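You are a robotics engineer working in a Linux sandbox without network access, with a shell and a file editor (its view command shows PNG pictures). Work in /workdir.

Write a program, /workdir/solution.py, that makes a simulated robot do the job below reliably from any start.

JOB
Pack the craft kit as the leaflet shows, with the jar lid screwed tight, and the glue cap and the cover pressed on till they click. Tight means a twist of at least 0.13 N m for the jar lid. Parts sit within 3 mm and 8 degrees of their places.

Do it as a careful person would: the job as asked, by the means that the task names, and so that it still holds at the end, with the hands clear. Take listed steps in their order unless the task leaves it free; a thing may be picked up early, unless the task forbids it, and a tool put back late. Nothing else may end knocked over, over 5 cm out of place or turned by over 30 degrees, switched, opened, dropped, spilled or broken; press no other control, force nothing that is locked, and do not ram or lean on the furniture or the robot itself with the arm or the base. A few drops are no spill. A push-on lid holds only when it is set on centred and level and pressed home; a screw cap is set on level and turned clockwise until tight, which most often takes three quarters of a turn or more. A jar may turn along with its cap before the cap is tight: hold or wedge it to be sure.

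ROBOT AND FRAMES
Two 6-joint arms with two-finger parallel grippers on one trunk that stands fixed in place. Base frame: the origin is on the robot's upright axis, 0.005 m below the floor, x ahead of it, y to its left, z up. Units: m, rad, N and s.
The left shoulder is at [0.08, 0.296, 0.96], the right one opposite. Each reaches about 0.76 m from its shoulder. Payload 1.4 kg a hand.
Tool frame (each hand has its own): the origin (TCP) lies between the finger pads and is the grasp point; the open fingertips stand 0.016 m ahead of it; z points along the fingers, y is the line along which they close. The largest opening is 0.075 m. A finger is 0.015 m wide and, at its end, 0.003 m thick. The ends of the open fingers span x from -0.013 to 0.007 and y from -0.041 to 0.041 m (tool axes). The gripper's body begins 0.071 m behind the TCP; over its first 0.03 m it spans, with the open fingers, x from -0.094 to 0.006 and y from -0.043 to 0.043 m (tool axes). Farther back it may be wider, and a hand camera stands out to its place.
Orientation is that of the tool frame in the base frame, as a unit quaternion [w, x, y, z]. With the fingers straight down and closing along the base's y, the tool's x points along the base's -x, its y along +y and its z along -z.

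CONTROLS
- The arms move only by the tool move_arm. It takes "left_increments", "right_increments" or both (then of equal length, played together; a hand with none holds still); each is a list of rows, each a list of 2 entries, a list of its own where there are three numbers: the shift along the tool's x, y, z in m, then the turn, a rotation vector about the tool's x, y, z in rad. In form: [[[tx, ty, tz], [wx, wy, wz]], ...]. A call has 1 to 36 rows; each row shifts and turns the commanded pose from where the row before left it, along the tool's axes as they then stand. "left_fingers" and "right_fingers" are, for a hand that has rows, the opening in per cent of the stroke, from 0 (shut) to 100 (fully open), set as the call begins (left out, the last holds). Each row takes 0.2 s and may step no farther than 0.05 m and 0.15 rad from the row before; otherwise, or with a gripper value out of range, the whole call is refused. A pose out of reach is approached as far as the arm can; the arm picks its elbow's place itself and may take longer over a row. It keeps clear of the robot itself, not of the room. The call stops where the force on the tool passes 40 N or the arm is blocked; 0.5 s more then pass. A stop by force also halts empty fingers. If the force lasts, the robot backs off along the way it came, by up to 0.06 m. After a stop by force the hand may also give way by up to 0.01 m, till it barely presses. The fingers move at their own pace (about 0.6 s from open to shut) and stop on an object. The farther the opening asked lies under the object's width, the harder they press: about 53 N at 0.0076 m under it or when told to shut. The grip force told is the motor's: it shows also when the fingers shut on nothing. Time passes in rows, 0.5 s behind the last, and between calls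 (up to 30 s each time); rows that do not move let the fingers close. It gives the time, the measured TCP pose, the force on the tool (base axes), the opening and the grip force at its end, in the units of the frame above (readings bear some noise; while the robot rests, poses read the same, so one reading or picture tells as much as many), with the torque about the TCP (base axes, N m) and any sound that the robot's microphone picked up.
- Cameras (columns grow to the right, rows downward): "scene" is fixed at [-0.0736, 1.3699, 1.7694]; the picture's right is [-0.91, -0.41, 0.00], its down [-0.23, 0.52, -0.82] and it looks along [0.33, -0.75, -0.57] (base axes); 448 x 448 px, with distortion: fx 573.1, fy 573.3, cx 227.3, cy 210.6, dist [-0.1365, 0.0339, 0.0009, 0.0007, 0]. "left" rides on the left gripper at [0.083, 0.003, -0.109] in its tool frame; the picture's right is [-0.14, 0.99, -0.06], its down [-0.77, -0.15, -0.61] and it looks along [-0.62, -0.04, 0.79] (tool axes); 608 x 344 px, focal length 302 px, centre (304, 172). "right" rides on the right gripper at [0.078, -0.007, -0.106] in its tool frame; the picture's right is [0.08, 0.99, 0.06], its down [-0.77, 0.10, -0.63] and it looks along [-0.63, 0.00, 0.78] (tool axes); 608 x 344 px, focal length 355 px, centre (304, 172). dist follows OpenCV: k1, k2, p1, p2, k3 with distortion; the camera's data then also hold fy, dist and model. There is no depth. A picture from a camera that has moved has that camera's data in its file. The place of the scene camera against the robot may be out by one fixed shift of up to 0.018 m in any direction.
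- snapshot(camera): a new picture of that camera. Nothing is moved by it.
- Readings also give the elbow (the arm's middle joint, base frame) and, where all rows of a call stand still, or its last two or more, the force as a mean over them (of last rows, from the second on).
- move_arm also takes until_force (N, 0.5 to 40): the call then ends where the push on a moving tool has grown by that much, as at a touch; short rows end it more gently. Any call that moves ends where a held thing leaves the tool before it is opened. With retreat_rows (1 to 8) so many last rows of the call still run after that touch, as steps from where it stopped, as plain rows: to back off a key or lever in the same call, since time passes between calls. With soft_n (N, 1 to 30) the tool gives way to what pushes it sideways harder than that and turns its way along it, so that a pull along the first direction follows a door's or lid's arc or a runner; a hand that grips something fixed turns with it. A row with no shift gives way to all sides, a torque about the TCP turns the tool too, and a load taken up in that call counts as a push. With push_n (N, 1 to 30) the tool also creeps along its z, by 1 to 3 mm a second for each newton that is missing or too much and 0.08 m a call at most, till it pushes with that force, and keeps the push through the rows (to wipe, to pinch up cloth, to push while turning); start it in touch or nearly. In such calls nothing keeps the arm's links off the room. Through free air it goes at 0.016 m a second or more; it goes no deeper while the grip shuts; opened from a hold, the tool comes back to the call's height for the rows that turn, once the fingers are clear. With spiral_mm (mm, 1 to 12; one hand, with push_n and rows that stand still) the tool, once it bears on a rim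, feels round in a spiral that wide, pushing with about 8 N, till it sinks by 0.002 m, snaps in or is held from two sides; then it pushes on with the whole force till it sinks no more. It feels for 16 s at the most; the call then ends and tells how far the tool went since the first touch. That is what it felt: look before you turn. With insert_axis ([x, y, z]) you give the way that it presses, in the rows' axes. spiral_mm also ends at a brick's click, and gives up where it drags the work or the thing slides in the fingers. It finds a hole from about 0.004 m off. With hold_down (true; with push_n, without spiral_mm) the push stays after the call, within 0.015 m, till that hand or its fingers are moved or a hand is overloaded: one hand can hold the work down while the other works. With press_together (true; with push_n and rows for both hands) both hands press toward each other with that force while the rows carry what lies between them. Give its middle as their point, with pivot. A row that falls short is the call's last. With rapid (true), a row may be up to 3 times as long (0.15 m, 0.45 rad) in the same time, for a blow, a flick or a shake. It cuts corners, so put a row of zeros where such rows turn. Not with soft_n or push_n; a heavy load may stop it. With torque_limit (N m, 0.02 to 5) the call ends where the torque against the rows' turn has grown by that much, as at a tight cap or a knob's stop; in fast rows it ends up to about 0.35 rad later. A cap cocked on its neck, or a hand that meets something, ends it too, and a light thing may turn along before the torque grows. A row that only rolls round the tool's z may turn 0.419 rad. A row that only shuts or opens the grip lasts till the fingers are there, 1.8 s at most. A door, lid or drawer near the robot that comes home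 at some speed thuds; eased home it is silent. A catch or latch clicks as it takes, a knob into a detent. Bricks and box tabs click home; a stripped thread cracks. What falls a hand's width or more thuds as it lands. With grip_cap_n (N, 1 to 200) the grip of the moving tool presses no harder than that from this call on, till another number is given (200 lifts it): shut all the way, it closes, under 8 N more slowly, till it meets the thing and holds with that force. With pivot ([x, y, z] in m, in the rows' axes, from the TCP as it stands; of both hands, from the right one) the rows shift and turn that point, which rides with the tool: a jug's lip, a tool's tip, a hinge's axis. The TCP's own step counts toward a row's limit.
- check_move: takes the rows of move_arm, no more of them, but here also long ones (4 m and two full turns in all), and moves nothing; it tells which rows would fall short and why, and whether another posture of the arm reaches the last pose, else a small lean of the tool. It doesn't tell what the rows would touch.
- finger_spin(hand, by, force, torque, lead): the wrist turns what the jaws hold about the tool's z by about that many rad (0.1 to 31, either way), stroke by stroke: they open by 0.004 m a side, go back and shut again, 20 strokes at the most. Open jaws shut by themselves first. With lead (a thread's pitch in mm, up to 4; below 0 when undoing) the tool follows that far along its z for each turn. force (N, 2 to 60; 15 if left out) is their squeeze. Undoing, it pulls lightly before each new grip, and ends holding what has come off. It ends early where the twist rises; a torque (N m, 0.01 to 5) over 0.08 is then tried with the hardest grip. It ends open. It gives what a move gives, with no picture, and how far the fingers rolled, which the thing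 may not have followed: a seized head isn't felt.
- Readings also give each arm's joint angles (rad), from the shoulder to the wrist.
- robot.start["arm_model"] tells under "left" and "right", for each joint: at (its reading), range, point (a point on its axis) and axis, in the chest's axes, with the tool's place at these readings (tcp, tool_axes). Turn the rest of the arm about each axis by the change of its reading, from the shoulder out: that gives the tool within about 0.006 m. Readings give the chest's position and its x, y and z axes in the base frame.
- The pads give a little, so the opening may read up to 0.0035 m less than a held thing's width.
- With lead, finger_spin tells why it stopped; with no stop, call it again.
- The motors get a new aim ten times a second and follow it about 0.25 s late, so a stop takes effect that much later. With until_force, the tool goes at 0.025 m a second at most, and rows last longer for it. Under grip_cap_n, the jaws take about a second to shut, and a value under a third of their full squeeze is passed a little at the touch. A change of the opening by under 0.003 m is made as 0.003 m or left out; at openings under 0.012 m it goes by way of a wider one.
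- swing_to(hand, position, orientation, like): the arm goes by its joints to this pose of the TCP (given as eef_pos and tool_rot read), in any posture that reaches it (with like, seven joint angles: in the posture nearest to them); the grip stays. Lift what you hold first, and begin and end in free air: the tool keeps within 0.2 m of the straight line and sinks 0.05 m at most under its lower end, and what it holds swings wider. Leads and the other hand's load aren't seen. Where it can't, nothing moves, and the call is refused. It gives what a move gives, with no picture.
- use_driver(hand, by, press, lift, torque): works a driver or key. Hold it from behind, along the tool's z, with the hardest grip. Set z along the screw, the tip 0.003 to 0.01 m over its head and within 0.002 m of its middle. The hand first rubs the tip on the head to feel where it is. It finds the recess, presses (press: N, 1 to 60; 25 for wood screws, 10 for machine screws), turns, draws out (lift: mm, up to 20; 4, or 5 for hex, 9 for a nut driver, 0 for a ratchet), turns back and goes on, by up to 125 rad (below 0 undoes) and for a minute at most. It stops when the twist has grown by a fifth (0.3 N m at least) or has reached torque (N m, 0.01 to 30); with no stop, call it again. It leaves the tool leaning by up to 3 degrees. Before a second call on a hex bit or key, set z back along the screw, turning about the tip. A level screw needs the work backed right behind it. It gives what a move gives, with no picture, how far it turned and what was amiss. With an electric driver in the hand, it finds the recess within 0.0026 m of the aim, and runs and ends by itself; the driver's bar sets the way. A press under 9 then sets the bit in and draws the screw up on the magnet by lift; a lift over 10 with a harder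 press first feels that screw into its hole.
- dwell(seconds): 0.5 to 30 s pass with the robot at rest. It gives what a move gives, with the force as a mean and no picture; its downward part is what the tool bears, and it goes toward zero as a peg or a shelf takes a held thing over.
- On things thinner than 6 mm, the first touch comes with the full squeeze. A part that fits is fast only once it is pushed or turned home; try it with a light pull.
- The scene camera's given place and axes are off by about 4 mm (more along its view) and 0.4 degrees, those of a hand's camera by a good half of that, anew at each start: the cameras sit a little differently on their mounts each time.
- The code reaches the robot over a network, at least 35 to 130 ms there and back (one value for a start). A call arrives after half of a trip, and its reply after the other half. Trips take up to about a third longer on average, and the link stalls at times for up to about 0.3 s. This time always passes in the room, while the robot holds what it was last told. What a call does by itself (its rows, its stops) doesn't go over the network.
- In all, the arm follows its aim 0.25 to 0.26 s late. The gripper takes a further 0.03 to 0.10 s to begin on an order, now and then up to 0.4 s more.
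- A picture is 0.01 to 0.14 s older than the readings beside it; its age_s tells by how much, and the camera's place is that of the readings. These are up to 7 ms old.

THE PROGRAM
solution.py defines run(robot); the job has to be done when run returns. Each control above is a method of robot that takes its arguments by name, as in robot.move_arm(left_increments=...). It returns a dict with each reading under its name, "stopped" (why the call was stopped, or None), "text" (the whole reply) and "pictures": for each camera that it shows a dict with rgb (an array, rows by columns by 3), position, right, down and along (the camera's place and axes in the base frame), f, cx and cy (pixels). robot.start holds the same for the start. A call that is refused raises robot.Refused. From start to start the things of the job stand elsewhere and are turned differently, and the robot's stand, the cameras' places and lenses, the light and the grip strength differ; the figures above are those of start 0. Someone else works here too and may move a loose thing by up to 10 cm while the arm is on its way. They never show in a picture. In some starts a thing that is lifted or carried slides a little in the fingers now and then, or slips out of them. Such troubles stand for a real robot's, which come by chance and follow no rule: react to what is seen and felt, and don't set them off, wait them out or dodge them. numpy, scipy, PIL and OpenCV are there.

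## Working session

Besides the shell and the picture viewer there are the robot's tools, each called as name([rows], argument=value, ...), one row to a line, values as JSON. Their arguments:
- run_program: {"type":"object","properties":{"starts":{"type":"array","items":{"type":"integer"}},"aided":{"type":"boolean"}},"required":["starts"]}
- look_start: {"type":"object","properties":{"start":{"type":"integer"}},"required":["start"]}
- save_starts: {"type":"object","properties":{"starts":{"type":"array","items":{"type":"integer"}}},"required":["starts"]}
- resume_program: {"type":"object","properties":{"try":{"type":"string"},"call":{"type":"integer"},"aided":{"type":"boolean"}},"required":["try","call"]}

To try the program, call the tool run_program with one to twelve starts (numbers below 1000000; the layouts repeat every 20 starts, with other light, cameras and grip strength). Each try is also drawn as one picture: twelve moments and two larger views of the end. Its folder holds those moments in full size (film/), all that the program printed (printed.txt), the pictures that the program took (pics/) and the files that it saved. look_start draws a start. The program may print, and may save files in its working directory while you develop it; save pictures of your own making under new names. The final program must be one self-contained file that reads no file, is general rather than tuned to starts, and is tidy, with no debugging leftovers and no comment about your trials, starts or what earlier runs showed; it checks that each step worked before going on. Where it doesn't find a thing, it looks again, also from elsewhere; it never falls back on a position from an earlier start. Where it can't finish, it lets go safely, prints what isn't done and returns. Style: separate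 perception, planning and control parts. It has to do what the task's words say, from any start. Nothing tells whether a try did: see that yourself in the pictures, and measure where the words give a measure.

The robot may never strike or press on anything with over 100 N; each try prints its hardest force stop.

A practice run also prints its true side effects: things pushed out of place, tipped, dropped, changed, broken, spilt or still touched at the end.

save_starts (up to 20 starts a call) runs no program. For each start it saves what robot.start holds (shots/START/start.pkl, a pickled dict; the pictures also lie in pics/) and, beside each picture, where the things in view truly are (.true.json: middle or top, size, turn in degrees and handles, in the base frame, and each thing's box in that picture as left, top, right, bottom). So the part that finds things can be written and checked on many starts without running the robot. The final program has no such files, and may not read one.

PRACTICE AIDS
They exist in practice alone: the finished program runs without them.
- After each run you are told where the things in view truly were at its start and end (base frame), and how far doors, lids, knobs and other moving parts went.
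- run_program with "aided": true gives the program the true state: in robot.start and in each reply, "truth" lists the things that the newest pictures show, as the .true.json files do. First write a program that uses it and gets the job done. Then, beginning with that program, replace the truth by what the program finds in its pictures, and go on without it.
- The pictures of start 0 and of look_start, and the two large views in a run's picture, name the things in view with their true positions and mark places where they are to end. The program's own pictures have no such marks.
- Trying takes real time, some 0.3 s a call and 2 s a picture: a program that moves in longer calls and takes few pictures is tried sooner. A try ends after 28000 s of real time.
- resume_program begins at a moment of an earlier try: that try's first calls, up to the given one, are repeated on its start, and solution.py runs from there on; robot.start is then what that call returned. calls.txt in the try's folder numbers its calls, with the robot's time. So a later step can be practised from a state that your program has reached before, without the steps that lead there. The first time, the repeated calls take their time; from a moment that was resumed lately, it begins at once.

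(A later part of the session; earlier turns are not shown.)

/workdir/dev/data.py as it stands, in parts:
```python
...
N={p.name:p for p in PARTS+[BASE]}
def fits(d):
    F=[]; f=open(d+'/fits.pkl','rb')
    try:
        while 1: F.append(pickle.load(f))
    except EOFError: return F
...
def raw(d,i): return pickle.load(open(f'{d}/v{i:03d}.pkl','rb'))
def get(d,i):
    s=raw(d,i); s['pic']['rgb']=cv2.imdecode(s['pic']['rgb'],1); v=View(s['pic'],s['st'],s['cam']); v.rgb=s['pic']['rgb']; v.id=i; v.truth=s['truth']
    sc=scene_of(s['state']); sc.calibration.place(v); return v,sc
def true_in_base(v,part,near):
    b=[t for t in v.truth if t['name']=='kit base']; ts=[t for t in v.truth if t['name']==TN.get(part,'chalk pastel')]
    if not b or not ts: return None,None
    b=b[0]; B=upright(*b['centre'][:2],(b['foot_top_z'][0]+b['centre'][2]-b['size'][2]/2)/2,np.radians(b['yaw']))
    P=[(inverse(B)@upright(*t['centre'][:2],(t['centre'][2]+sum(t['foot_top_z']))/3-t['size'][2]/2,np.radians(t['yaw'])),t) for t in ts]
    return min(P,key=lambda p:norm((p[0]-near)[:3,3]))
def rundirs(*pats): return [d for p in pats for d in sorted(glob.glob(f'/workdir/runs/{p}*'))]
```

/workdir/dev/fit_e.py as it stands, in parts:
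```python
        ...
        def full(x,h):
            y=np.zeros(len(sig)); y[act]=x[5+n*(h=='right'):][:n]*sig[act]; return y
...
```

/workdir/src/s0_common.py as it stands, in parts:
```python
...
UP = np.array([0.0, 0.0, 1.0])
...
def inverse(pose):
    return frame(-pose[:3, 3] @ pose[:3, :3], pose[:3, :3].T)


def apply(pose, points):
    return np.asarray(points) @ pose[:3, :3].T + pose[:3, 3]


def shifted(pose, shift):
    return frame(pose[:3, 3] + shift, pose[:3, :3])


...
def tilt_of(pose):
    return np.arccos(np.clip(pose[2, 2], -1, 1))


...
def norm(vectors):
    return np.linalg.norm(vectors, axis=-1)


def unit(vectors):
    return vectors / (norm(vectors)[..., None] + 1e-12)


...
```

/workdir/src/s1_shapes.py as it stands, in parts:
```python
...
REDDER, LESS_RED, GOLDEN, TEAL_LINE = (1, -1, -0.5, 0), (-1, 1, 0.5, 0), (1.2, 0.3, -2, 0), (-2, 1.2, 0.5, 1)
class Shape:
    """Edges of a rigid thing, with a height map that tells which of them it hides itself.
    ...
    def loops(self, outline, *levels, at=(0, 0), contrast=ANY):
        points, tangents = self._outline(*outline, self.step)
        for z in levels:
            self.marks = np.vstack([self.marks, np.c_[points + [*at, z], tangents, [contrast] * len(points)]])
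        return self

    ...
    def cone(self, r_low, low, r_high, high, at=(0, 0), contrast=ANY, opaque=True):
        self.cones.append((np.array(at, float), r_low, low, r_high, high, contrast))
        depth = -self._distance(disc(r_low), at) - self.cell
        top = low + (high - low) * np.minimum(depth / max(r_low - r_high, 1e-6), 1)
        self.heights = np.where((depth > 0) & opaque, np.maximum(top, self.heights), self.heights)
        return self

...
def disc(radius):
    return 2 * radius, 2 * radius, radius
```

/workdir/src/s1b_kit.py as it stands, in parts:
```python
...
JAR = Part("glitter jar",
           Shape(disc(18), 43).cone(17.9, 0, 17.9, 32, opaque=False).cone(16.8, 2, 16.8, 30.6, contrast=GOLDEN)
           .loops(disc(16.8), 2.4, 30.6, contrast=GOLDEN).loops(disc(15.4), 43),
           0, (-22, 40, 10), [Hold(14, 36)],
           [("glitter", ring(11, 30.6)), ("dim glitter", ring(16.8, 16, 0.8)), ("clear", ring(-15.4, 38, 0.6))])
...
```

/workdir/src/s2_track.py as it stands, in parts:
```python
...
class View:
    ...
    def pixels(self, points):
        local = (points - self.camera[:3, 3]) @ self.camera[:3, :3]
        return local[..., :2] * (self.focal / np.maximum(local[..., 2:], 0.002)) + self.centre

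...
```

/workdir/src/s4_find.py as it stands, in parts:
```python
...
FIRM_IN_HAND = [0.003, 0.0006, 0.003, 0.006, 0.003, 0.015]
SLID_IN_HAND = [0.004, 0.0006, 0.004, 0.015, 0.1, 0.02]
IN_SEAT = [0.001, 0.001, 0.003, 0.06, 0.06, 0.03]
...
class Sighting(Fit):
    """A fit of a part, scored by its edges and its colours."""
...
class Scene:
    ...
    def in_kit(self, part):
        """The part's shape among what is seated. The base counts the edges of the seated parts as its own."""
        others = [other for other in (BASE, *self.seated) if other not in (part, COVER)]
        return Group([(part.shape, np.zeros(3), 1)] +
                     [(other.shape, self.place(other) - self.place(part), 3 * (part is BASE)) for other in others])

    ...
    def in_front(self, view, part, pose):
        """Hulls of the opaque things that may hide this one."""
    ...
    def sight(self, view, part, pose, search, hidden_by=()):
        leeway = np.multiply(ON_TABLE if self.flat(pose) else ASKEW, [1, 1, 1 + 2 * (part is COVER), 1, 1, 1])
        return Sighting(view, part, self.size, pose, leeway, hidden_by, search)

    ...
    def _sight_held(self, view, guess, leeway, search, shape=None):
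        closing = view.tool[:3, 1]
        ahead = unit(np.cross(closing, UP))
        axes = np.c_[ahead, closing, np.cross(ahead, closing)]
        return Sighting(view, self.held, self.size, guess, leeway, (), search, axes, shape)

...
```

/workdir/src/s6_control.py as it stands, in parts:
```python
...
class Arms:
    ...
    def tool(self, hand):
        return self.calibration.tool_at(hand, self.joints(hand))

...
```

```bash
cd /workdir && cat dev/hooks.py && cat dev/build.py dev/summ dev/ctx dev/lg && cat dev/data.py dev/show.py dev/st.py && ls dev && ls runs 2>/dev/null | tail -3; ls
```

```text
# dev only: logs to log.txt, keeps views (views.pkl) and planner states (state_CALL.pkl)
import pickle,time,traceback
np.set_printoptions(suppress=True,precision=1,linewidth=220)
_H=dict(n=0,pic=0,f=None,depth=0)
def LOG(*a):
    if _H['f'] is None: _H['f']=open('log.txt','w',buffering=1)
    print(*a,file=_H['f'])
def TW(a,b): return twist_between(a,b)*([1000]*3+[57.3]*3)
class _R:
    def __init__(s,r): s.r=r; s.start=r.start; s.Refused=r.Refused
    def __getattr__(s,name):
        def f(**kw):
            _H['n']+=1; r=getattr(s.r,name)(**kw)
            if name=='snapshot':
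                _H['pic']+=1; _H['last']=r; LOG(f"  #{_H['n']} pic {_H['pic']}"); return r
            h=kw.get('hand') or ('left' if 'left_increments' in kw else 'right')
            ex=' | '.join(l for l in r['text'].split('\n') if not l.startswith(('time','left_','right_','chest','left joints allow','right joints allow','head')))
            o={k:v for k,v in kw.items() if not k.endswith(('increments','axis','fingers'))}
            LOG(f"  {'!' if ex else ''}#{_H['n']} {name[:4]} {h[0]} n{len(kw.get(h+'_increments',[]))} t{r.get('time')}",np.array(r[h+'_eef_pos'])*1000,'F',np.array(r[h+'_wrist_force']),'Mz',r[h+'_moment'][2],'o',r[h+'_opening'],o or '',ex)
            return r
        return f
def _wrap(cls,name,after=None,before=None):
    g=getattr(cls,name)
    def f(s,*a,**k):
        if before: before(s,*a,**k)
        r=g(s,*a,**k)
        if after: after(s,r,*a,**k)
        return r
    setattr(cls,name,f)
def _look(s,v,h):
    v.id=_H['pic']; pic=dict(_H['last']['pictures'][h]); pic['rgb']=cv2.imencode('.png',pic['rgb'])[1]
    pickle.dump(dict(pic=pic,st={k:x for k,x in s.readings.items() if k not in('pictures','truth','text')},cam=h,truth=_H['last'].get('truth'),state=_state(_H['P'])),open(f'v{v.id:03d}.pkl','wb'))
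_wrap(Arms,'look',_look)
def _f0(s,h,path,*a,**k): _H['f0']=(h,s.joints(h),path[-1].copy(),s.slack[h].copy(),_H['n'])
def _f1(s,r,h,*a,**k): pickle.dump((*_H['f0'],s.slack[h].copy(),s.joints(h),s.push,s.load(h),k.get('rest',1)),open('follow.pkl','ab'))
_wrap(Arms,'follow',_f1,_f0)
_SH={id(p.shape):p.name for p in PARTS+[BASE]}
def _fit(s,r,*a,**k):
    sh=s.shape.members[0][0] if isinstance(s.shape,Group) else s.shape
    if _H['depth'] or not s.count or id(sh) not in _SH: return
    LOG(f"    fit {s.view.id} {_SH[id(sh)]} q{s.quality:.2f} c{getattr(s,'colours',1):.2f} sh{s.share:.2f} n{s.count}",TW(s.guess,s.pose))
    pickle.dump((s.view.id,_SH[id(sh)],inverse(s.view.camera)@s.pose,s.size),open('fits.pkl','ab'))
_wrap(Sighting,'__init__',_fit); _wrap(Fit,'__init__',lambda s,r,*a,**k:type(s) is Fit and _fit(s,r))
def _in(s,*a,**k): _H['depth']+=1
def _out(s,r,*a,**k):
    _H['depth']-=1
    if len(a)>1: LOG(' FIND',{p.name:(s.loose[p][:2,3]*1000).round().tolist() if p in s.loose else None for p in a[1]})
_wrap(Scene,'find_parts',_out,_in); _wrap(Scene,'find_base',_out,_in)
def _state(P):
    sc=P.scene; C=sc.calibration
    return dict(state=C.state.copy(),cov=C.covariance.copy(),mounts=C.mounts,loose={p.name:x for p,x in sc.loose.items()},seated={p.name:x for p,x in sc.seated.items()},held=sc.held and sc.held.name,in_hand=sc.in_hand,fast=[p.name for p in sc.fast],foot=P.space.footprints,working=P.working)
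def _ex(s,m):
    pickle.dump(_state(s),open(f"state_{_H['n']}.pkl",'wb'))
    LOG(f"MOVE @{_H['n']} {m.part.name} {m.kind} {m.hand} lean{np.arccos(min(1,-m.grasp[2,2]))*57:.0f} w{m.hold and m.hold.width} cost{m.cost:.1f}",m.start[:2,3]*1000,m.goal[:2,3]*1000,f'cpu{time.process_time():.0f}')
_wrap(Packer,'execute',before=_ex)
_TN={STAMP:'stamp block',SPOOL:'yarn spool',ROLL:'sticker roll',BOTTLE:'glue bottle',JAR:'glitter jar',CAP:'bottle cap',LID:'jar lid',COVER:'kit cover',BASE:'kit base'}
def TRUE(part):
    T=_H['last'].get('truth') or []; b=[t for t in T if t['name']=='kit base']; ts=[t for t in T if t['name']==_TN.get(part,'chalk pastel')]
    if not b or not ts: return ''
    b=b[0]; R=rot(UP*np.radians(b['yaw'])); k=b['size'][0]/0.24
    d,t=min(((((np.array(t['centre'])-b['centre'])@R*1000-part.seat*k)[:2],t) for t in ts),key=lambda x:norm(x[0]))
    return f"TRUE {d} z{(np.array(t['foot_top_z'])-b['foot_top_z'][0])*1000-part.seat[2]*k} tilt{t['tilt']} yaw{t['yaw']-b['yaw']}"
_wrap(Packer,'gauge',lambda s,r,m,**a:LOG(' gauge'+'S'*len(a),TW(r[2],r[1]),TRUE(m.part)))
_wrap(Packer,'execute',lambda s,r,m:m.kind in('seat','screw','press') and LOG(' DONE',m.part.name,TRUE(m.part),*([round(s.screwed,1),s.tightenings,LID in s.scene.fast]*(m.kind=='screw'))))
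_wrap(Scene,'observe_seated',lambda s,r,v,p,b:LOG(' seated' if r else ' DOUBT',p.name,r,TRUE(p)))
_wrap(Fit,'departure',lambda s,r:LOG(f'    dep {r:.2f}'))
_si=Setback.__init__
def _sb(s,*a): LOG('SETBACK' if 'torque grew' not in a[0] else ' torque',*a); _si(s,*a)
Setback.__init__=_sb
def restore(P,st):
    N={p.name:p for p in PARTS}; C=P.calibration; sc=P.scene
    C.state,C.covariance,C.mounts=st['state'].copy(),st['cov'].copy(),st['mounts']; sc.loose={N[n]:x for n,x in st['loose'].items()}; sc.seated={N[n]:(st['seated'][n] if isinstance(st['seated'],dict) else N[n].seat) for n in st['seated']}; sc.base_found=True
    sc.fast={N[n] for n in st.get('fast',['glue cap'])}; sc.held=N.get(st['held']); sc.in_hand=st['in_hand']; P.space.footprints=st['foot']; P.space.learn(); P.working=st['working']
def MAIN(P): P.pack()
def run(robot):
    _H.update(n=0,pic=0,f=None,depth=0); P=_H['P']=Packer(_R(robot))
    try: MAIN(P)
    except Exception: LOG('CRASH',traceback.format_exc()); print(traceback.format_exc()[-400:])
    LOG('END',[p.name for p in P.scene.undone()],f'cpu{time.process_time():.0f}')
import glob,sys
s=''.join(open(f).read() for f in sorted(glob.glob('/workdir/src/s*.py')))
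if len(sys.argv)<2 or sys.argv[1]!='final':
    for f in ['hooks']+sys.argv[1:]: s+=f"\nexec(compile(open('/workdir/dev/{f}.py').read(),'{f}','exec'))\n"
open('/workdir/solution.py','w').write(s)
#!/bin/bash
# summ RUN: one block per start
for d in /workdir/runs/$1_start*; do echo "== $(basename $d) moves $(grep -c ^MOVE $d/log.txt) gauges $(grep -c gauge $d/log.txt) sunk $(grep -c gaugeS $d/log.txt)"; grep -nE "SETB|CRASH|END|DOUBT|!#" $d/log.txt | grep -vE "torque grew|heard: snap" | cut -c1-${W:-230}; done
#!/bin/bash
# ctx RUN_startN from,to [parts-regex to keep among fits]
sed -n "$2p" /workdir/runs/$1/log.txt | awk -v k="${3:-base}" '/^    fit/{if($0!~k)next; key=$2$3; if(key==last){n++; if(n>1)next}else n=0; last=key} / pic [0-9]+$/{next} /seated|dep /{next} 1' | sed -E 's/ +/ /g; s/\{.until_force.: 22\}/uf/' | cut -c1-${W:-130}
#!/bin/bash
# lg RUN [from-pattern]: key lines of a run's log
sed -n "/${2:-.}/,\$p" /workdir/runs/$1*/log.txt | grep -E "${3:-MOVE|gauge|DONE|SETB|CRASH|END|FIND|!#}" | cut -c1-${W:-210}
# views of aided runs with the true poses of the parts (through the base fit)
from models import *
TN={STAMP:'stamp block',SPOOL:'yarn spool',ROLL:'sticker roll',BOTTLE:'glue bottle',JAR:'glitter jar',CAP:'bottle cap',LID:'jar lid',COVER:'kit cover',BASE:'kit base'}
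N={p.name:p for p in PARTS+[BASE]}
def fits(d):
    F=[]; f=open(d+'/fits.pkl','rb')
    try:
        while 1: F.append(pickle.load(f))
    except EOFError: return F
def scene_of(st):
    sc=Scene(); C=sc.calibration
    C.state,C.covariance,C.mounts=st['state'].copy(),st['cov'].copy(),st['mounts']; sc.loose={N[n]:x for n,x in st['loose'].items()}; sc.seated={N[n]:x for n,x in st['seated'].items()}
    sc.base_found=True; sc.fast={N[n] for n in st['fast']}; sc.held=N.get(st['held']); sc.in_hand=st['in_hand']; return sc
def raw(d,i): return pickle.load(open(f'{d}/v{i:03d}.pkl','rb'))
def get(d,i):
    s=raw(d,i); s['pic']['rgb']=cv2.imdecode(s['pic']['rgb'],1); v=View(s['pic'],s['st'],s['cam']); v.rgb=s['pic']['rgb']; v.id=i; v.truth=s['truth']
    sc=scene_of(s['state']); sc.calibration.place(v); return v,sc
def true_in_base(v,part,near):
    b=[t for t in v.truth if t['name']=='kit base']; ts=[t for t in v.truth if t['name']==TN.get(part,'chalk pastel')]
    if not b or not ts: return None,None
    b=b[0]; B=upright(*b['centre'][:2],(b['foot_top_z'][0]+b['centre'][2]-b['size'][2]/2)/2,np.radians(b['yaw']))
    P=[(inverse(B)@upright(*t['centre'][:2],(t['centre'][2]+sum(t['foot_top_z']))/3-t['size'][2]/2,np.radians(t['yaw'])),t) for t in ts]
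    return min(P,key=lambda p:norm((p[0]-near)[:3,3]))
def rundirs(*pats): return [d for p in pats for d in sorted(glob.glob(f'/workdir/runs/{p}*'))]
# show.py run pic... : pictures with the fits drawn in
from models import *
import sys
d=glob.glob(f'/workdir/runs/{sys.argv[1]}*')[0]; F=[]; f=open(d+'/fits.pkl','rb'); N={p.name:p for p in PARTS+[BASE]}
try:
    while 1: F.append(pickle.load(f))
except EOFError: pass
ims=[]; ids=sys.argv[2:]; k=1.5 if len(ids) in(1,2,4) else 1
for i in map(int,ids):
    s=pickle.load(open(f'{d}/v{abs(i):03d}.pkl','rb')); s['pic']['rgb']=cv2.imdecode(s['pic']['rgb'],1); v=View(s['pic'],s['st'],s['cam'])
    im=cv2.resize(s['pic']['rgb'][:,:,::-1],None,fx=k,fy=k,interpolation=cv2.INTER_CUBIC)
    for j,n,p,size in F:
        if j==i: draw(v,N[n].shape,size,v.camera@p,im,k,(0,0,255) if n=='base' else (255,0,0))
    im=im[::-1,::-1].copy(); cv2.putText(im,str(i),(4,16),0,.6,(0,0,255),2); ims.append(im)
c=len(ids) if len(ids)<3 else 2 if k>1 else 3
while len(ims)%c: ims.append(ims[0]*0)
cv2.imwrite('/workdir/v/a.png',np.vstack([np.hstack(ims[i:i+c]) for i in range(0,len(ims),c)]))
from data import *
def load(run,call):
    st=pickle.load(open(glob.glob(f'/workdir/runs/{run}*/state_{call}.pkl')[0],'rb')); sc=scene_of(st); sp=Space(sc); sp.footprints=st['foot']; sp.learn(); return sc,sp,Planner(sc,sp)
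def desc(m): return m and f"{m.part.name} {m.kind} {m.hand} lean{np.arccos(min(1,-m.grasp[2,2]))*57:.0f} {m.hold and m.hold[:4]} cost{m.cost:.1f} {(m.start[:2,3]*1000).round()} {(m.goal[:2,3]*1000).round()} turn{wrap(yaw_of(m.goal)-yaw_of(m.start))*57:.0f}"
__pycache__
ba.pkl
ba.py
basefits.pkl
bias.py
build.py
calib.pkl
cols.pkl
cols.py
cover.py
crops.py
ctx
data.py
ed.py
fing.py
fit_b.py
fit_c.py
fit_e.py
fit_f.py
fit_p.py
fit_q.py
gz.py
hand.py
hist.py
hooks.py
kin.py
lay.py
layouts.pkl
leaf.py
lg
ls.py
models.py
mont.py
ortho.py
ov.py
rect.py
resume.txt
show.py
side.py
st.py
summ
t_find.py
t_plan.py
tips.py
vis.py
x_far.py
x_lid.py
x_play.py
x_res.py
x_stiff.py
xlib.py
zoom.py
zoomp.py
025_start108
025_start109
025_start110
dev
pics
runs
shots
solution.py
src
start0
v
```

```bash
cd /workdir/dev && cat models.py bias.py fit_q.py ed.py hist.py; ls ../runs
```

```text
# parametric shapes for bundle fitting (dev only)
import glob
for f_ in sorted(glob.glob('/workdir/src/s*.py')): exec(compile(open(f_).read(),f_,'exec'))
import pickle,glob
def base_shape_g(g):
    s=Shape((240,150,12.5),41,3.0).block((240,g['H'],g['rl']),0,g['zl']).block((g['dw'],g['dh'],g['rd']),g['zl'],g['zd'])
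    rim=g['zd']-g['ch']
    for i in range(4):
        at=(g['s0']+i*g['sp'],g['sy']); s.pocket((g['sw'],g['sl'],0),g['zf'],rim,at).loops((g['kw'],g['kl'],0),g['zf'],at=at)
    s.pocket((g['qw'],g['qw'],0),g['zf'],rim,(g['qx'],g['qy']))
    for k in 'jb': s.pocket(disc(g[k+'r']),g['zf'],rim,(g[k+'x'],g[k+'y']))
    for k in 'ph':
        at=(g[k+'x'],g[k+'y']); r=g[k+'r']; s.cone(r,g['zd'],r,g[k+'z'],at).loops(disc(r),g['zd'],g[k+'z'],at=at)
    return s
GB=dict(H=150,rl=12.5,zl=4.5,dw=226.4,dh=136.2,rd=6.5,zd=17,zf=10,s0=-92,sp=33,sy=-26,sw=16.6,sl=67.6,kw=12.2,kl=56.4,ch=1.2,qx=45,qy=-40,qw=31.6,jx=-22,jy=40,jr=18.8,bx=-85,by=40,br=13.8,px=40,py=41,pr=3.8,pz=40,hx=84,hy=-1,hr=11.3,hz=28.2)
def finger_shape(g,o):
    s=Shape(2,2,0,0,1,1.0)
    for sy in(-1,1):
        s.lines(*[(x,sy*(o*500+y),z) for x,y,z in[(g['ax'],0,-10),(g['bx'],0,g['tz']),(g['cx'],0,g['tz']),(g['cx'],g['dy'],g['tz']),(g['cx'],g['ey'],-12)]])
    return s
GF=dict(ax=-26.8,bx=-6.6,cx=5.3,dy=2.7,ey=7.8,tz=16)
def draw(v,shape,size,pose,im=None,k=2,col=(0,0,255),mask=None):
    if im is None: im=cv2.resize(v.image[:,:,::-1],None,fx=k,fy=k,interpolation=cv2.INTER_CUBIC).clip(0,255).astype(np.uint8)
    P=shape.edges(apply(inverse(pose),v.camera[:3,3])/size)[:,:3]; U=v.pixels(apply(pose,P*size))
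    for u in U[v.within(U,v.free if mask is None else mask)]: cv2.circle(im,tuple(np.round(((u+.5)*k-.5)*16).astype(int)),10,col,-1,cv2.LINE_AA,4)
    return im
def load(f,tags=None):
    """calibrated views with truth poses mapped into the believed frame"""
    S=pickle.load(open(f,'rb')); C=Calibration(); C.state,C.mounts=pickle.load(open('/workdir/dev/calib.pkl','rb'))[f]; V=[]
    t=[t for s in S for t in s['truth'] if t['name']=='kit base'][0]; G=C.base@inverse(upright(*t['centre'][:2],t['foot_top_z'][0],np.radians(t['yaw'])))
    for s in S:
        if s['cam']=='scene' or (tags and s['tag'] not in tags): continue
        v=C.place(View(s['pic'],s['st'],s['cam'])); v.tag=s['tag']
        v.truth=[(t['name'],G@upright(*t['centre'][:2],t['foot_top_z'][0],np.radians(t.get('yaw') or 0))) for t in s['truth']]
        for n,p in v.truth: p[2,3]=C.table
        V.append(v)
    return C,V
TN={'stamp block':STAMP,'yarn spool':SPOOL,'sticker roll':ROLL,'glue bottle':BOTTLE,'glitter jar':JAR,'bottle cap':CAP,'jar lid':LID,'kit cover':COVER,'kit base':BASE,'chalk pastel':CHALKS[0]}
from data import *
import sys,collections
np.set_printoptions(suppress=True,precision=1,linewidth=200)
R=collections.defaultdict(list)
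for d in rundirs(*sys.argv[1:]):
    for i,n,seen,size in fits(d):
        if n!='base' or not raw(d,i)['state']['held']: continue
        v,sc=get(d,i); base=v.camera@seen; part=sc.held; g=v.tool@sc.in_hand
        P,t=true_in_base(v,part,inverse(base)@g)
        if P is None or norm(P[:2,3])>.13 or t['tilt']>1: continue
        T=turned_like(part,base@P,g); s=sc._sight_held(v,g,[.004,.002,.004,.008,.008,.02],0)
        mid=lambda X:apply(X,UP*part.shape.height*size/2)
        ray=unit(mid(T)-v.camera[:3,3]); side=v.tool[:3,1]; up=np.cross(ray,side); up*=np.sign(up[2]); A=np.c_[ray,side,up]
        R[part.name.split()[-1],d[-12:],part.name[:2]].append(np.r_[(mid(s.pose)-mid(T))@A*1000,(mid(g)-mid(T))@A*1000,s.quality*100,(size*240-[t for t in v.truth if t['name']=='kit base'][0]['size'][0])*1000])
for k in sorted(R): print(*k,len(R[k]),np.mean(R[k],0))
from data import *
import sys
np.set_printoptions(suppress=True,precision=2,linewidth=200)
DARK_LINE=(-.6,-.6,-.5,1)
def stamp(g): return Shape((30,30,0),27).block((g[0],g[0],0),g[1],g[2]).loops((g[3],g[3],0),g[4]).loops(disc(g[5]),g[7],contrast=DARKER).loops(disc(g[6]),g[7],contrast=DARK_LINE)
def chalk_(g):
    s=Shape((15,66,0),15).block((g[0],g[1],0),g[2],g[3])
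    for y in(-g[4],g[4]): s.lines((-g[5],y,1),(-g[5],y,g[6]),(g[5],y,g[6]),(g[5],y,1))
    return s
def cap(g): return Shape(disc(8.8),20).cone(g[0],0,g[1],19.8).loops(disc(g[0]),g[2]).loops(disc(g[1]),g[3])
M={'stamp':(stamp,[29.6,3.4,26.6,28,0,5.6,10.6,27.3]),'chalk':(chalk_,[14.7,65.5,.7,14.7,12.3,7.6,15]),'cap':(cap,[8.3,7.5,.4,19.8])}
for name in sys.argv[1:]:
    mk,g=M[name]; g=np.array(g,float); D=[]
    for d in rundirs('022'):
        F=fits(d); B={f[0]:f for f in F if f[1]=='base'}; last=None
        for i,n,seen,size in F:
            if name in n and i in B and norm(seen[:3,3])<.24 and (last is None or norm((last-seen)[:3,3])>.001):
                v,sc=get(d,i); base=v.camera@B[i][2]; P,t=true_in_base(v,N[n],inverse(B[i][2])@seen)
                if P is None or norm(P[:2,3])>.2 or t['tilt']>1: continue
                k=B[i][3]/([t for t in v.truth if t['name']=='kit base'][0]['size'][0]/240); P[:3,3]*=k
                if norm((base@P-v.camera@seen)[:3,3])<.006: D.append((v,base@P,B[i][3])); last=seen
    for it in range(4):
        H=np.eye(len(g))/.4**2; b=np.zeros(len(g)); Q=[]; S=mk(g); Ss=[mk(g+e) for e in np.eye(len(g))*1e-3]
        for v,T,size in D:
            f=Fit(v,S,size,T,[.0005]*3+[.008]*3,search=4)
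            if f.quality<.5: continue
            eye=apply(inverse(f.pose),v.camera[:3,3])/size; keep=S.shows(S.marks[:,:3],eye)&v.within(v.pixels(apply(f.pose,S.marks[:,:3]*size)),f.mask)
            px,nm,rows=f._rows(f.pose,S.marks[keep]); off,w=v.nearest_edges(px,nm,S.marks[keep,6:],1.2)
            J=np.array([((v.pixels(apply(f.pose,s.marks[keep,:3]*size))-px)*nm).sum(1)/1e-3 if len(s.marks)==len(S.marks) else 0*off for s in Ss]).T
            A=(rows.T*w)@rows+f.stiffness; C=(J.T*w)@rows; H+=(J.T*w)@J-C@np.linalg.solve(A,C.T); b+=(J.T*w)@off-C@np.linalg.solve(A,(rows.T*w)@off+f.stiffness@twist_between(f.pose,T)); Q.append(f.quality)
        g=g+np.linalg.solve(H,b); print(name,len(Q),round(np.mean(Q),3),g)
def sub(f,a,b):
    import glob
    f=glob.glob('/workdir/src/'+f+'_*.py')[0] if '.' not in f else '/workdir/'+f
    s=open(f).read(); assert s.count(a)==1,(a,s.count(a)); open(f,'w').write(s.replace(a,b))
def between(f,a,b,new):
    import glob
    s=open(glob.glob(f'/workdir/src/{f}_*')[0]).read(); i=s.index(a); sub(f,s[i:s.index(b,i)],new)
# hist.py RUN name: changes of a thing's true pose over the views
from data import *
import sys
d=rundirs(sys.argv[1])[0]; last=None
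for f in sorted(glob.glob(d+'/v*.pkl')):
    s=pickle.load(open(f,'rb'))
    for t in s['truth'] or []:
        if sys.argv[2] in t['name']:
            cur=np.r_[np.array(t['centre'])*1000,t['tilt']]
            if last is None or np.abs(cur-last).max()>2: print(f[-7:-4],s['cam'],cur.round(),t['yaw'],'held',s['state']['held'],'prev',prev if last is not None else ''); last=cur
            prev=f[-7:-4]
002_start1
004_start0
006_start17
006_start19
007_start20
008_start20
009_start21
010_start100
010_start101
010_start102
010_start103
010_start104
010_start105
010_start106
010_start107
010_start118
010_start119
011_start106
012_start102
012_start103
012_start106
013_start106
014_start106
015_start106
016_start106
016_start126
017_start106
018_start106
019_start106
020_start106
021_start106
022_start102
022_start103
022_start106
022_start108
023_start100
023_start103
023_start107
023_start114
023_start118
024_start100
024_start102
024_start103
024_start107
024_start114
024_start118
025_start101
025_start104
025_start105
025_start108
025_start109
025_start110
```

```bash
cd /workdir/dev && ./summ 025; grep -n "glitter jar" ../runs/025_start104/log.txt | cut -c1-140 | head -70
```

```text
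== 025_start101 moves 25 gauges 83 sunk 16
49:SETBACK the yellow chalk has moved
250:SETBACK the yellow chalk isn't where it was
586:SETBACK the base has moved
1164:SETBACK the lid sits cocked
1381: DOUBT pink chalk None TRUE [-0.2 -0.3] z[ 0.5 14.5] tilt0 yaw0.0
1455:END [] cpu93
== 025_start104 moves 14 gauges 29 sunk 8
634:SETBACK the glitter jar isn't where it was
689:SETBACK the glitter jar isn't where it was
756:SETBACK the glitter jar has slipped out
842:SETBACK the glitter jar doesn't show 12
925:SETBACK the glitter jar doesn't show 12
927:END ['glitter jar', 'glue cap', 'jar lid', 'cover'] cpu125
== 025_start105 moves 21 gauges 49 sunk 13
846:SETBACK the lid sits cocked
1014: DOUBT orange chalk None TRUE [ 0.4 -0.6] z[ 0.4 14.4] tilt0 yaw180.0
1015: DOUBT yellow chalk None TRUE [-0.2 -0.1] z[ 0.4 14.4] tilt0 yaw179.0
1098:END [] cpu83
== 025_start108 moves 19 gauges 61 sunk 12
147:SETBACK the yellow chalk has moved
947: DOUBT stamp None TRUE [-0.2  1. ] z[ 0. 27.] tilt0 yaw-180.0
951: DOUBT sticker roll None TRUE [-0.5  0.1] z[ 0.1 20.1] tilt0 yaw-136.0
960: DOUBT stamp None TRUE [-0.2  1. ] z[ 0. 27.] tilt0 yaw-180.0
1047:END [] cpu75
== 025_start109 moves 27 gauges 50 sunk 12
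1192: DOUBT orange chalk None TRUE [ 0.9 -0.7] z[ 0.2 14.2] tilt0 yaw0.0
1206: DOUBT spool None TRUE [-0.6  0.2] z[-0.6 41.4] tilt0 yaw58.0
1287:END [] cpu87
== 025_start110 moves 25 gauges 45 sunk 12
387:SETBACK the grey chalk has moved
1105: DOUBT orange chalk None TRUE [0.3 0.6] z[-0.7 14.3] tilt0 yaw180.0
1107: DOUBT yellow chalk None TRUE [0.5 0.1] z[-0.7 14.3] tilt0 yaw0.0
1199:END [] cpu98
38: FIND {'orange chalk': [671.0, 344.0], 'yellow chalk': [526.0, 248.0], 'grey chalk': [432.0, 68.0], 'pink chalk': [398.0, 143.0], 'stamp'
84:    fit 23 glitter jar q0.53 c0.91 sh1.00 n213 [ 1.6  1.3  1.9 -0.  -0.  -0. ]
135:    fit 31 glitter jar q0.47 c0.34 sh0.75 n180 [ 0.7 -1.5  0.3 -0.1  0.  -0. ]
268:    fit 48 glitter jar q0.53 c0.93 sh1.00 n213 [ 0.1 -1.3 -0.6 -0.  -0.1  0. ]
275:    fit 49 glitter jar q0.55 c0.92 sh1.00 n212 [-0.1  0.2 -0.  -0.  -0.1  0. ]
330:    fit 56 glitter jar q0.44 c0.22 sh0.14 n33 [-0.8 -3.  -0.3  0.   0.   0. ]
336:    fit 57 glitter jar q0.49 c0.22 sh0.08 n18 [-1.1 -2.5 -0.2  0.   0.   0. ]
394:    fit 63 glitter jar q0.52 c0.69 sh0.82 n189 [-0.2 -0.4  0.3 -0.2 -0.1 -0. ]
399:    fit 64 glitter jar q0.52 c0.67 sh0.87 n201 [-0.2 -1.1  0.4 -0.1 -0.1  0. ]
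623:MOVE @274 glitter jar seat left lean0 w36 cost0.0 [441.7 247.9] [416.1  55.5] cpu64
628:    fit 95 glitter jar q0.49 c0.64 sh1.00 n207 [ 0.7  0.8  0.7  0.1 -0.1  0. ]
633:    fit 96 glitter jar q0.49 c0.52 sh1.00 n208 [ 0.1  0.9  0.1  0.1 -0.1 -0. ]
634:SETBACK the glitter jar isn't where it was
640: FIND {'glitter jar': None}
643: FIND {'glitter jar': None}
647: FIND {'glitter jar': None}
681: FIND {'glitter jar': [442.0, 247.0]}
682:MOVE @319 glitter jar seat left lean0 w36 cost0.1 [442.2 247.3] [416.6  55.2] cpu75
688:    fit 116 glitter jar q0.48 c0.51 sh1.00 n207 [ 0.3  2.2 -0.1  0.  -0.1  0. ]
689:SETBACK the glitter jar isn't where it was
695: FIND {'glitter jar': None}
698: FIND {'glitter jar': None}
702: FIND {'glitter jar': None}
736: FIND {'glitter jar': [442.0, 250.0]}
737:MOVE @363 glitter jar seat left lean0 w36 cost0.1 [442.3 249.8] [416.7  55.1] cpu86
742:    fit 136 glitter jar q0.53 c0.81 sh1.00 n207 [ 0.1 -2.8 -0.7 -0.  -0.1  0. ]
746:    fit 137 glitter jar q0.53 c0.75 sh1.00 n209 [ 0.2  0.  -0.7 -0.  -0.1  0. ]
751:    fit 138 glitter jar q0.50 c0.23 sh0.57 n122 [-0.4  0.6  0.8 -0.  -0.   0. ]
752:    fit 138 glitter jar q0.50 c0.23 sh0.57 n122 [-0.   0.   0.1 -0.  -0.   0. ]
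753:    fit 138 glitter jar q0.50 c0.23 sh0.57 n122 [ 0.  0.  0. -0. -0.  0.]
756:SETBACK the glitter jar has slipped out
763: FIND {'glitter jar': None}
767: FIND {'glitter jar': None}
771: FIND {'glitter jar': None}
806: FIND {'glitter jar': None}
841: FIND {'glitter jar': None}
842:SETBACK the glitter jar doesn't show 12
846: FIND {'glitter jar': None}
850: FIND {'glitter jar': None}
854: FIND {'glitter jar': None}
889: FIND {'glitter jar': None}
924: FIND {'glitter jar': None}
925:SETBACK the glitter jar doesn't show 12
927:END ['glitter jar', 'glue cap', 'jar lid', 'cover'] cpu125
```

```bash
cd /workdir/dev && cat > crop2.py <<'EOF'
# crop2.py part runs...: the last close view of a loose part before it is gripped, per run
from data import *
import sys,re
name=sys.argv[1]; ims=[]
for d in rundirs(*sys.argv[2:]):
    F=[f for f in fits(d) if f[1]==name and not raw(d,f[0])['state']['held'] and name in raw(d,f[0])['state']['loose'] and .15<norm(f[2][:3,3])<.24]
    if not F: continue
    i,n,seen,size=min(F,key=lambda f:abs(norm(f[2][:3,3])-.185)); v,sc=get(d,i)
    c=v.pixels(apply(v.camera@seen,UP*N[n].shape.height*size/2))
    im=cv2.warpAffine(v.rgb[:,:,::-1],np.array([[2,0,120-2*c[0]],[0,2,120-2*c[1]]]),(240,240),flags=cv2.INTER_CUBIC)[::-1,::-1].copy()
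    s=sc.sight(v,N[n],v.camera@seen,0)
    cv2.putText(im,f'{d[-12:-9]}_{d[-3:]} {i} q{s.quality:.2f} c{s.colours:.2f}',(2,12),0,.45,(0,0,255),1); ims.append(im)
while len(ims)%6: ims.append(ims[0]*0)
cv2.imwrite('/workdir/v/a.png',np.vstack([np.hstack(ims[i:i+6]) for i in range(0,len(ims),6)]))
EOF
python crop2.py "glitter jar" 022 023 024 025
```

```text
(no output)
```

View /workdir/v/a.png

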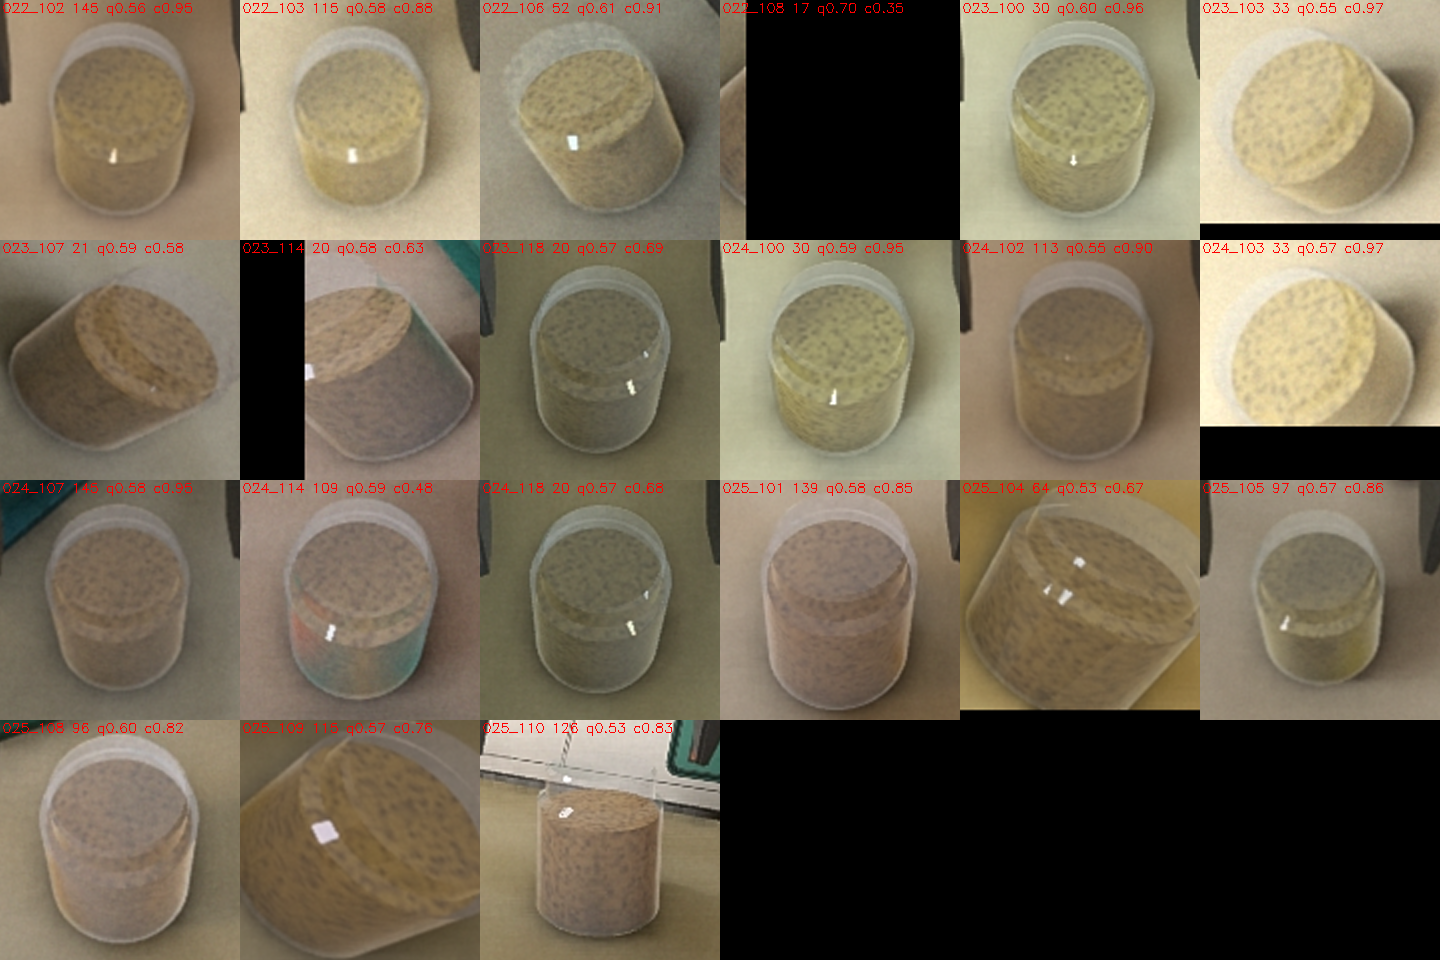

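```bash
cd /workdir/dev && cat > t_jar.py <<'EOF'
from data import *
import sys,os
np.set_printoptions(suppress=True,precision=2,linewidth=200)
D=[]
for d in rundirs('022','023','024','025'):
    F=fits(d); B={f[0]:f for f in F if f[1]=='base'}; done=set()
    for i,n,seen,size in F[::-1]:
        if n!='glitter jar' or i in done or norm(seen[:3,3])>.26: continue
        done.add(i); v,sc=get(d,i); pose=v.camera@seen; T=None
        if i in B:
            P,t=true_in_base(v,JAR,inverse(B[i][2])@seen)
            if P is not None and norm(P[:2,3])<.2 and t['tilt']<2:
                P[:3,3]*=B[i][3]/([t for t in v.truth if t['name']=='kit base'][0]['size'][0]/240); T=v.camera@B[i][2]@P
                if norm((T-pose)[:3,3])>.008: continue
        if np.abs(v.pixels(pose[:3,3])-v.centre)[0]>150: continue
        D.append((d[-12:],v,sc,pose,T,'held' if sc.held is JAR else 'seat' if JAR in sc.seated else 'loose'))
print(collections.Counter(x[-1] for x in D))
WALL=(-0.5,0.3,1.6,1); BLUER=(-1,-0.2,1.9,0); PALE=(-.3,.2,1.2,0)
def base(): return Shape(disc(18),43)
def ev(name,S):
    R=collections.defaultdict(list); rng=np.random.default_rng(0); null=[]
    for d,v,sc,pose,T,kind in D:
        g=shifted(pose,rng.normal(0,1,3)*[.002,.002,.0005])
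        JAR.shape=S
        if kind=='loose':
            s=sc.sight(v,JAR,g,25,sc.in_front(v,JAR,pose)); 
            for a in(-1,1):
                z=sc.sight(v,JAR,shifted(pose,a*.055*v.tool[:3,1]*[1,1,0]),25)
                if z.count>80: null.append(z.quality)
        elif kind=='held': g=shifted(pose,(g-pose)[:3,3]-v.tool[:3,1]*((g-pose)[:3,3]@v.tool[:3,1])); s=sc._sight_held(v,g,SLID_IN_HAND,14); s=sc._sight_held(v,s.pose,FIRM_IN_HAND,0)
        else: s=Sighting(v,JAR,sc.size,pose,IN_SEAT,sc.in_front(v,JAR,pose),12,shape=sc.in_kit(JAR))
        if s.count<50: continue
        e=np.full(3,np.nan)
        if T is not None:
            mid=lambda X:apply(X,UP*20*sc.size); ray=unit(mid(T)-v.camera[:3,3]); side=v.tool[:3,1]; up=np.cross(ray,side); up*=np.sign(up[2]); e=(mid(s.pose)-mid(T))@np.c_[ray,side,up]*1000
        R[kind].append(np.r_[s.quality,e,tilt_of(s.pose)*57])
    print(name,'null',np.percentile(null,[50,90,100]))
    for k in('loose','held','seat'):
        r=np.array(R[k]); print('   ',k,len(r),'q',np.percentile(r[:,0],[0,10,50]),'bias',np.nanmedian(r[:,1:4],0),'sd',np.nanstd(r[:,1:4],0),'tilt',np.percentile(r[:,4],[50,90]))
if __name__=='__main__':
    ev('now',JAR.shape)
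    ev('wall',base().cone(17.5,0,17.5,32,contrast=WALL,opaque=False).cone(16.8,2,16.8,30.6,contrast=GOLDEN).loops(disc(16.8),2.4,30.6,contrast=GOLDEN).loops(disc(15.4),43))
    ev('outer',base().cone(17.9,0,17.9,32,contrast=PALE,opaque=False).cone(16.8,2,16.8,30.6,contrast=GOLDEN).loops(disc(16.8),2.4,30.6,contrast=GOLDEN).loops(disc(15.4),43).loops(disc(17.8),0.3,contrast=PALE))
    DULL=tuple(-np.array(PALE))
    ev('dull',base().cone(17.9,0,17.9,32,opaque=False).cone(16.8,2,16.8,30.6,contrast=DULL).loops(disc(16.8),2.4,30.6,contrast=DULL).loops(disc(15.4),43).loops(disc(17.8),0.3))
    DULL=(0.5,0,-2,0)
    ev('dull2',base().cone(17.9,0,17.9,32,opaque=False).cone(16.8,2,16.8,30.6,contrast=DULL).loops(disc(16.8),2.4,30.6,contrast=DULL).loops(disc(15.4),43).loops(disc(17.8),0.3))
    ev('any',base().cone(17.9,0,17.9,32,opaque=False).cone(16.8,2,16.8,30.6).loops(disc(16.8),2.4,30.6).loops(disc(15.4),43).loops(disc(17.8),0.3))
EOF
time python t_jar.py
```

```text
Counter({'loose': 125, 'held': 64, 'seat': 13})
now null [0.13 0.21 0.39]
    loose 121 q [0.11 0.48 0.56] bias [ 0.06  0.05 -0.71] sd [0.97 1.17 0.59] tilt [0.18 0.35]
    held 64 q [0.45 0.49 0.55] bias [-0.4   0.11 -0.66] sd [0.95 0.49 0.35] tilt [0.35 1.04]
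    seat 13 q [0.55 0.56 0.6 ] bias [-1.15 -0.02 -0.66] sd [0.5  0.46 0.38] tilt [0.59 1.17]
wall null [0.12 0.19 0.36]
    loose 121 q [0.11 0.48 0.54] bias [ 0.28 -0.01 -0.68] sd [1.88 1.29 0.55] tilt [0.2  0.36]
    held 64 q [0.44 0.49 0.55] bias [-0.3   0.12 -0.65] sd [0.99 0.49 0.34] tilt [0.38 1.6 ]
    seat 13 q [0.49 0.51 0.55] bias [-0.71 -0.06 -0.53] sd [0.78 0.47 0.39] tilt [0.64 1.33]
outer null [0.12 0.18 0.35]
    loose 122 q [0.11 0.46 0.54] bias [ 0.26  0.07 -0.68] sd [1.78 1.33 0.58] tilt [0.22 0.39]
    held 64 q [0.4  0.45 0.56] bias [-0.07  0.09 -0.55] sd [1.21 0.48 0.38] tilt [0.53 1.16]
    seat 13 q [0.54 0.56 0.58] bias [-0.76 -0.04 -0.48] sd [0.5  0.45 0.36] tilt [0.25 0.54]
dull null [0.15 0.23 0.41]
    loose 123 q [0.12 0.52 0.58] bias [-0.01 -0.21 -0.61] sd [1.2  1.19 0.59] tilt [0.2  0.37]
    held 64 q [0.45 0.51 0.6 ] bias [ 0.16  0.08 -0.5 ] sd [0.82 0.48 0.37] tilt [0.53 1.15]
    seat 13 q [0.5  0.52 0.55] bias [-0.82 -0.03 -0.35] sd [0.51 0.45 0.39] tilt [0.56 1.27]
dull2 null [0.16 0.25 0.42]
    loose 122 q [0.13 0.55 0.6 ] bias [-0.01 -0.04 -0.62] sd [1.29 1.21 0.58] tilt [0.2  0.38]
    held 64 q [0.47 0.53 0.62] bias [ 0.1   0.09 -0.51] sd [0.78 0.47 0.37] tilt [0.53 1.15]
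    seat 13 q [0.54 0.54 0.6 ] bias [-0.74 -0.04 -0.36] sd [0.5  0.45 0.38] tilt [0.53 1.42]
any null [0.19 0.3  0.46]
    loose 123 q [0.15 0.58 0.63] bias [ 0.21  0.09 -0.57] sd [2.   1.28 0.58] tilt [0.15 0.3 ]
    held 64 q [0.51 0.59 0.65] bias [ 0.45  0.1  -0.52] sd [1.09 0.48 0.36] tilt [0.44 1.41]
    seat 13 q [0.57 0.58 0.65] bias [-0.43 -0.05 -0.42] sd [0.5  0.48 0.35] tilt [0.33 1.36]
real	1m38.366s
user	1m36.492s
sys	0m1.713s
```

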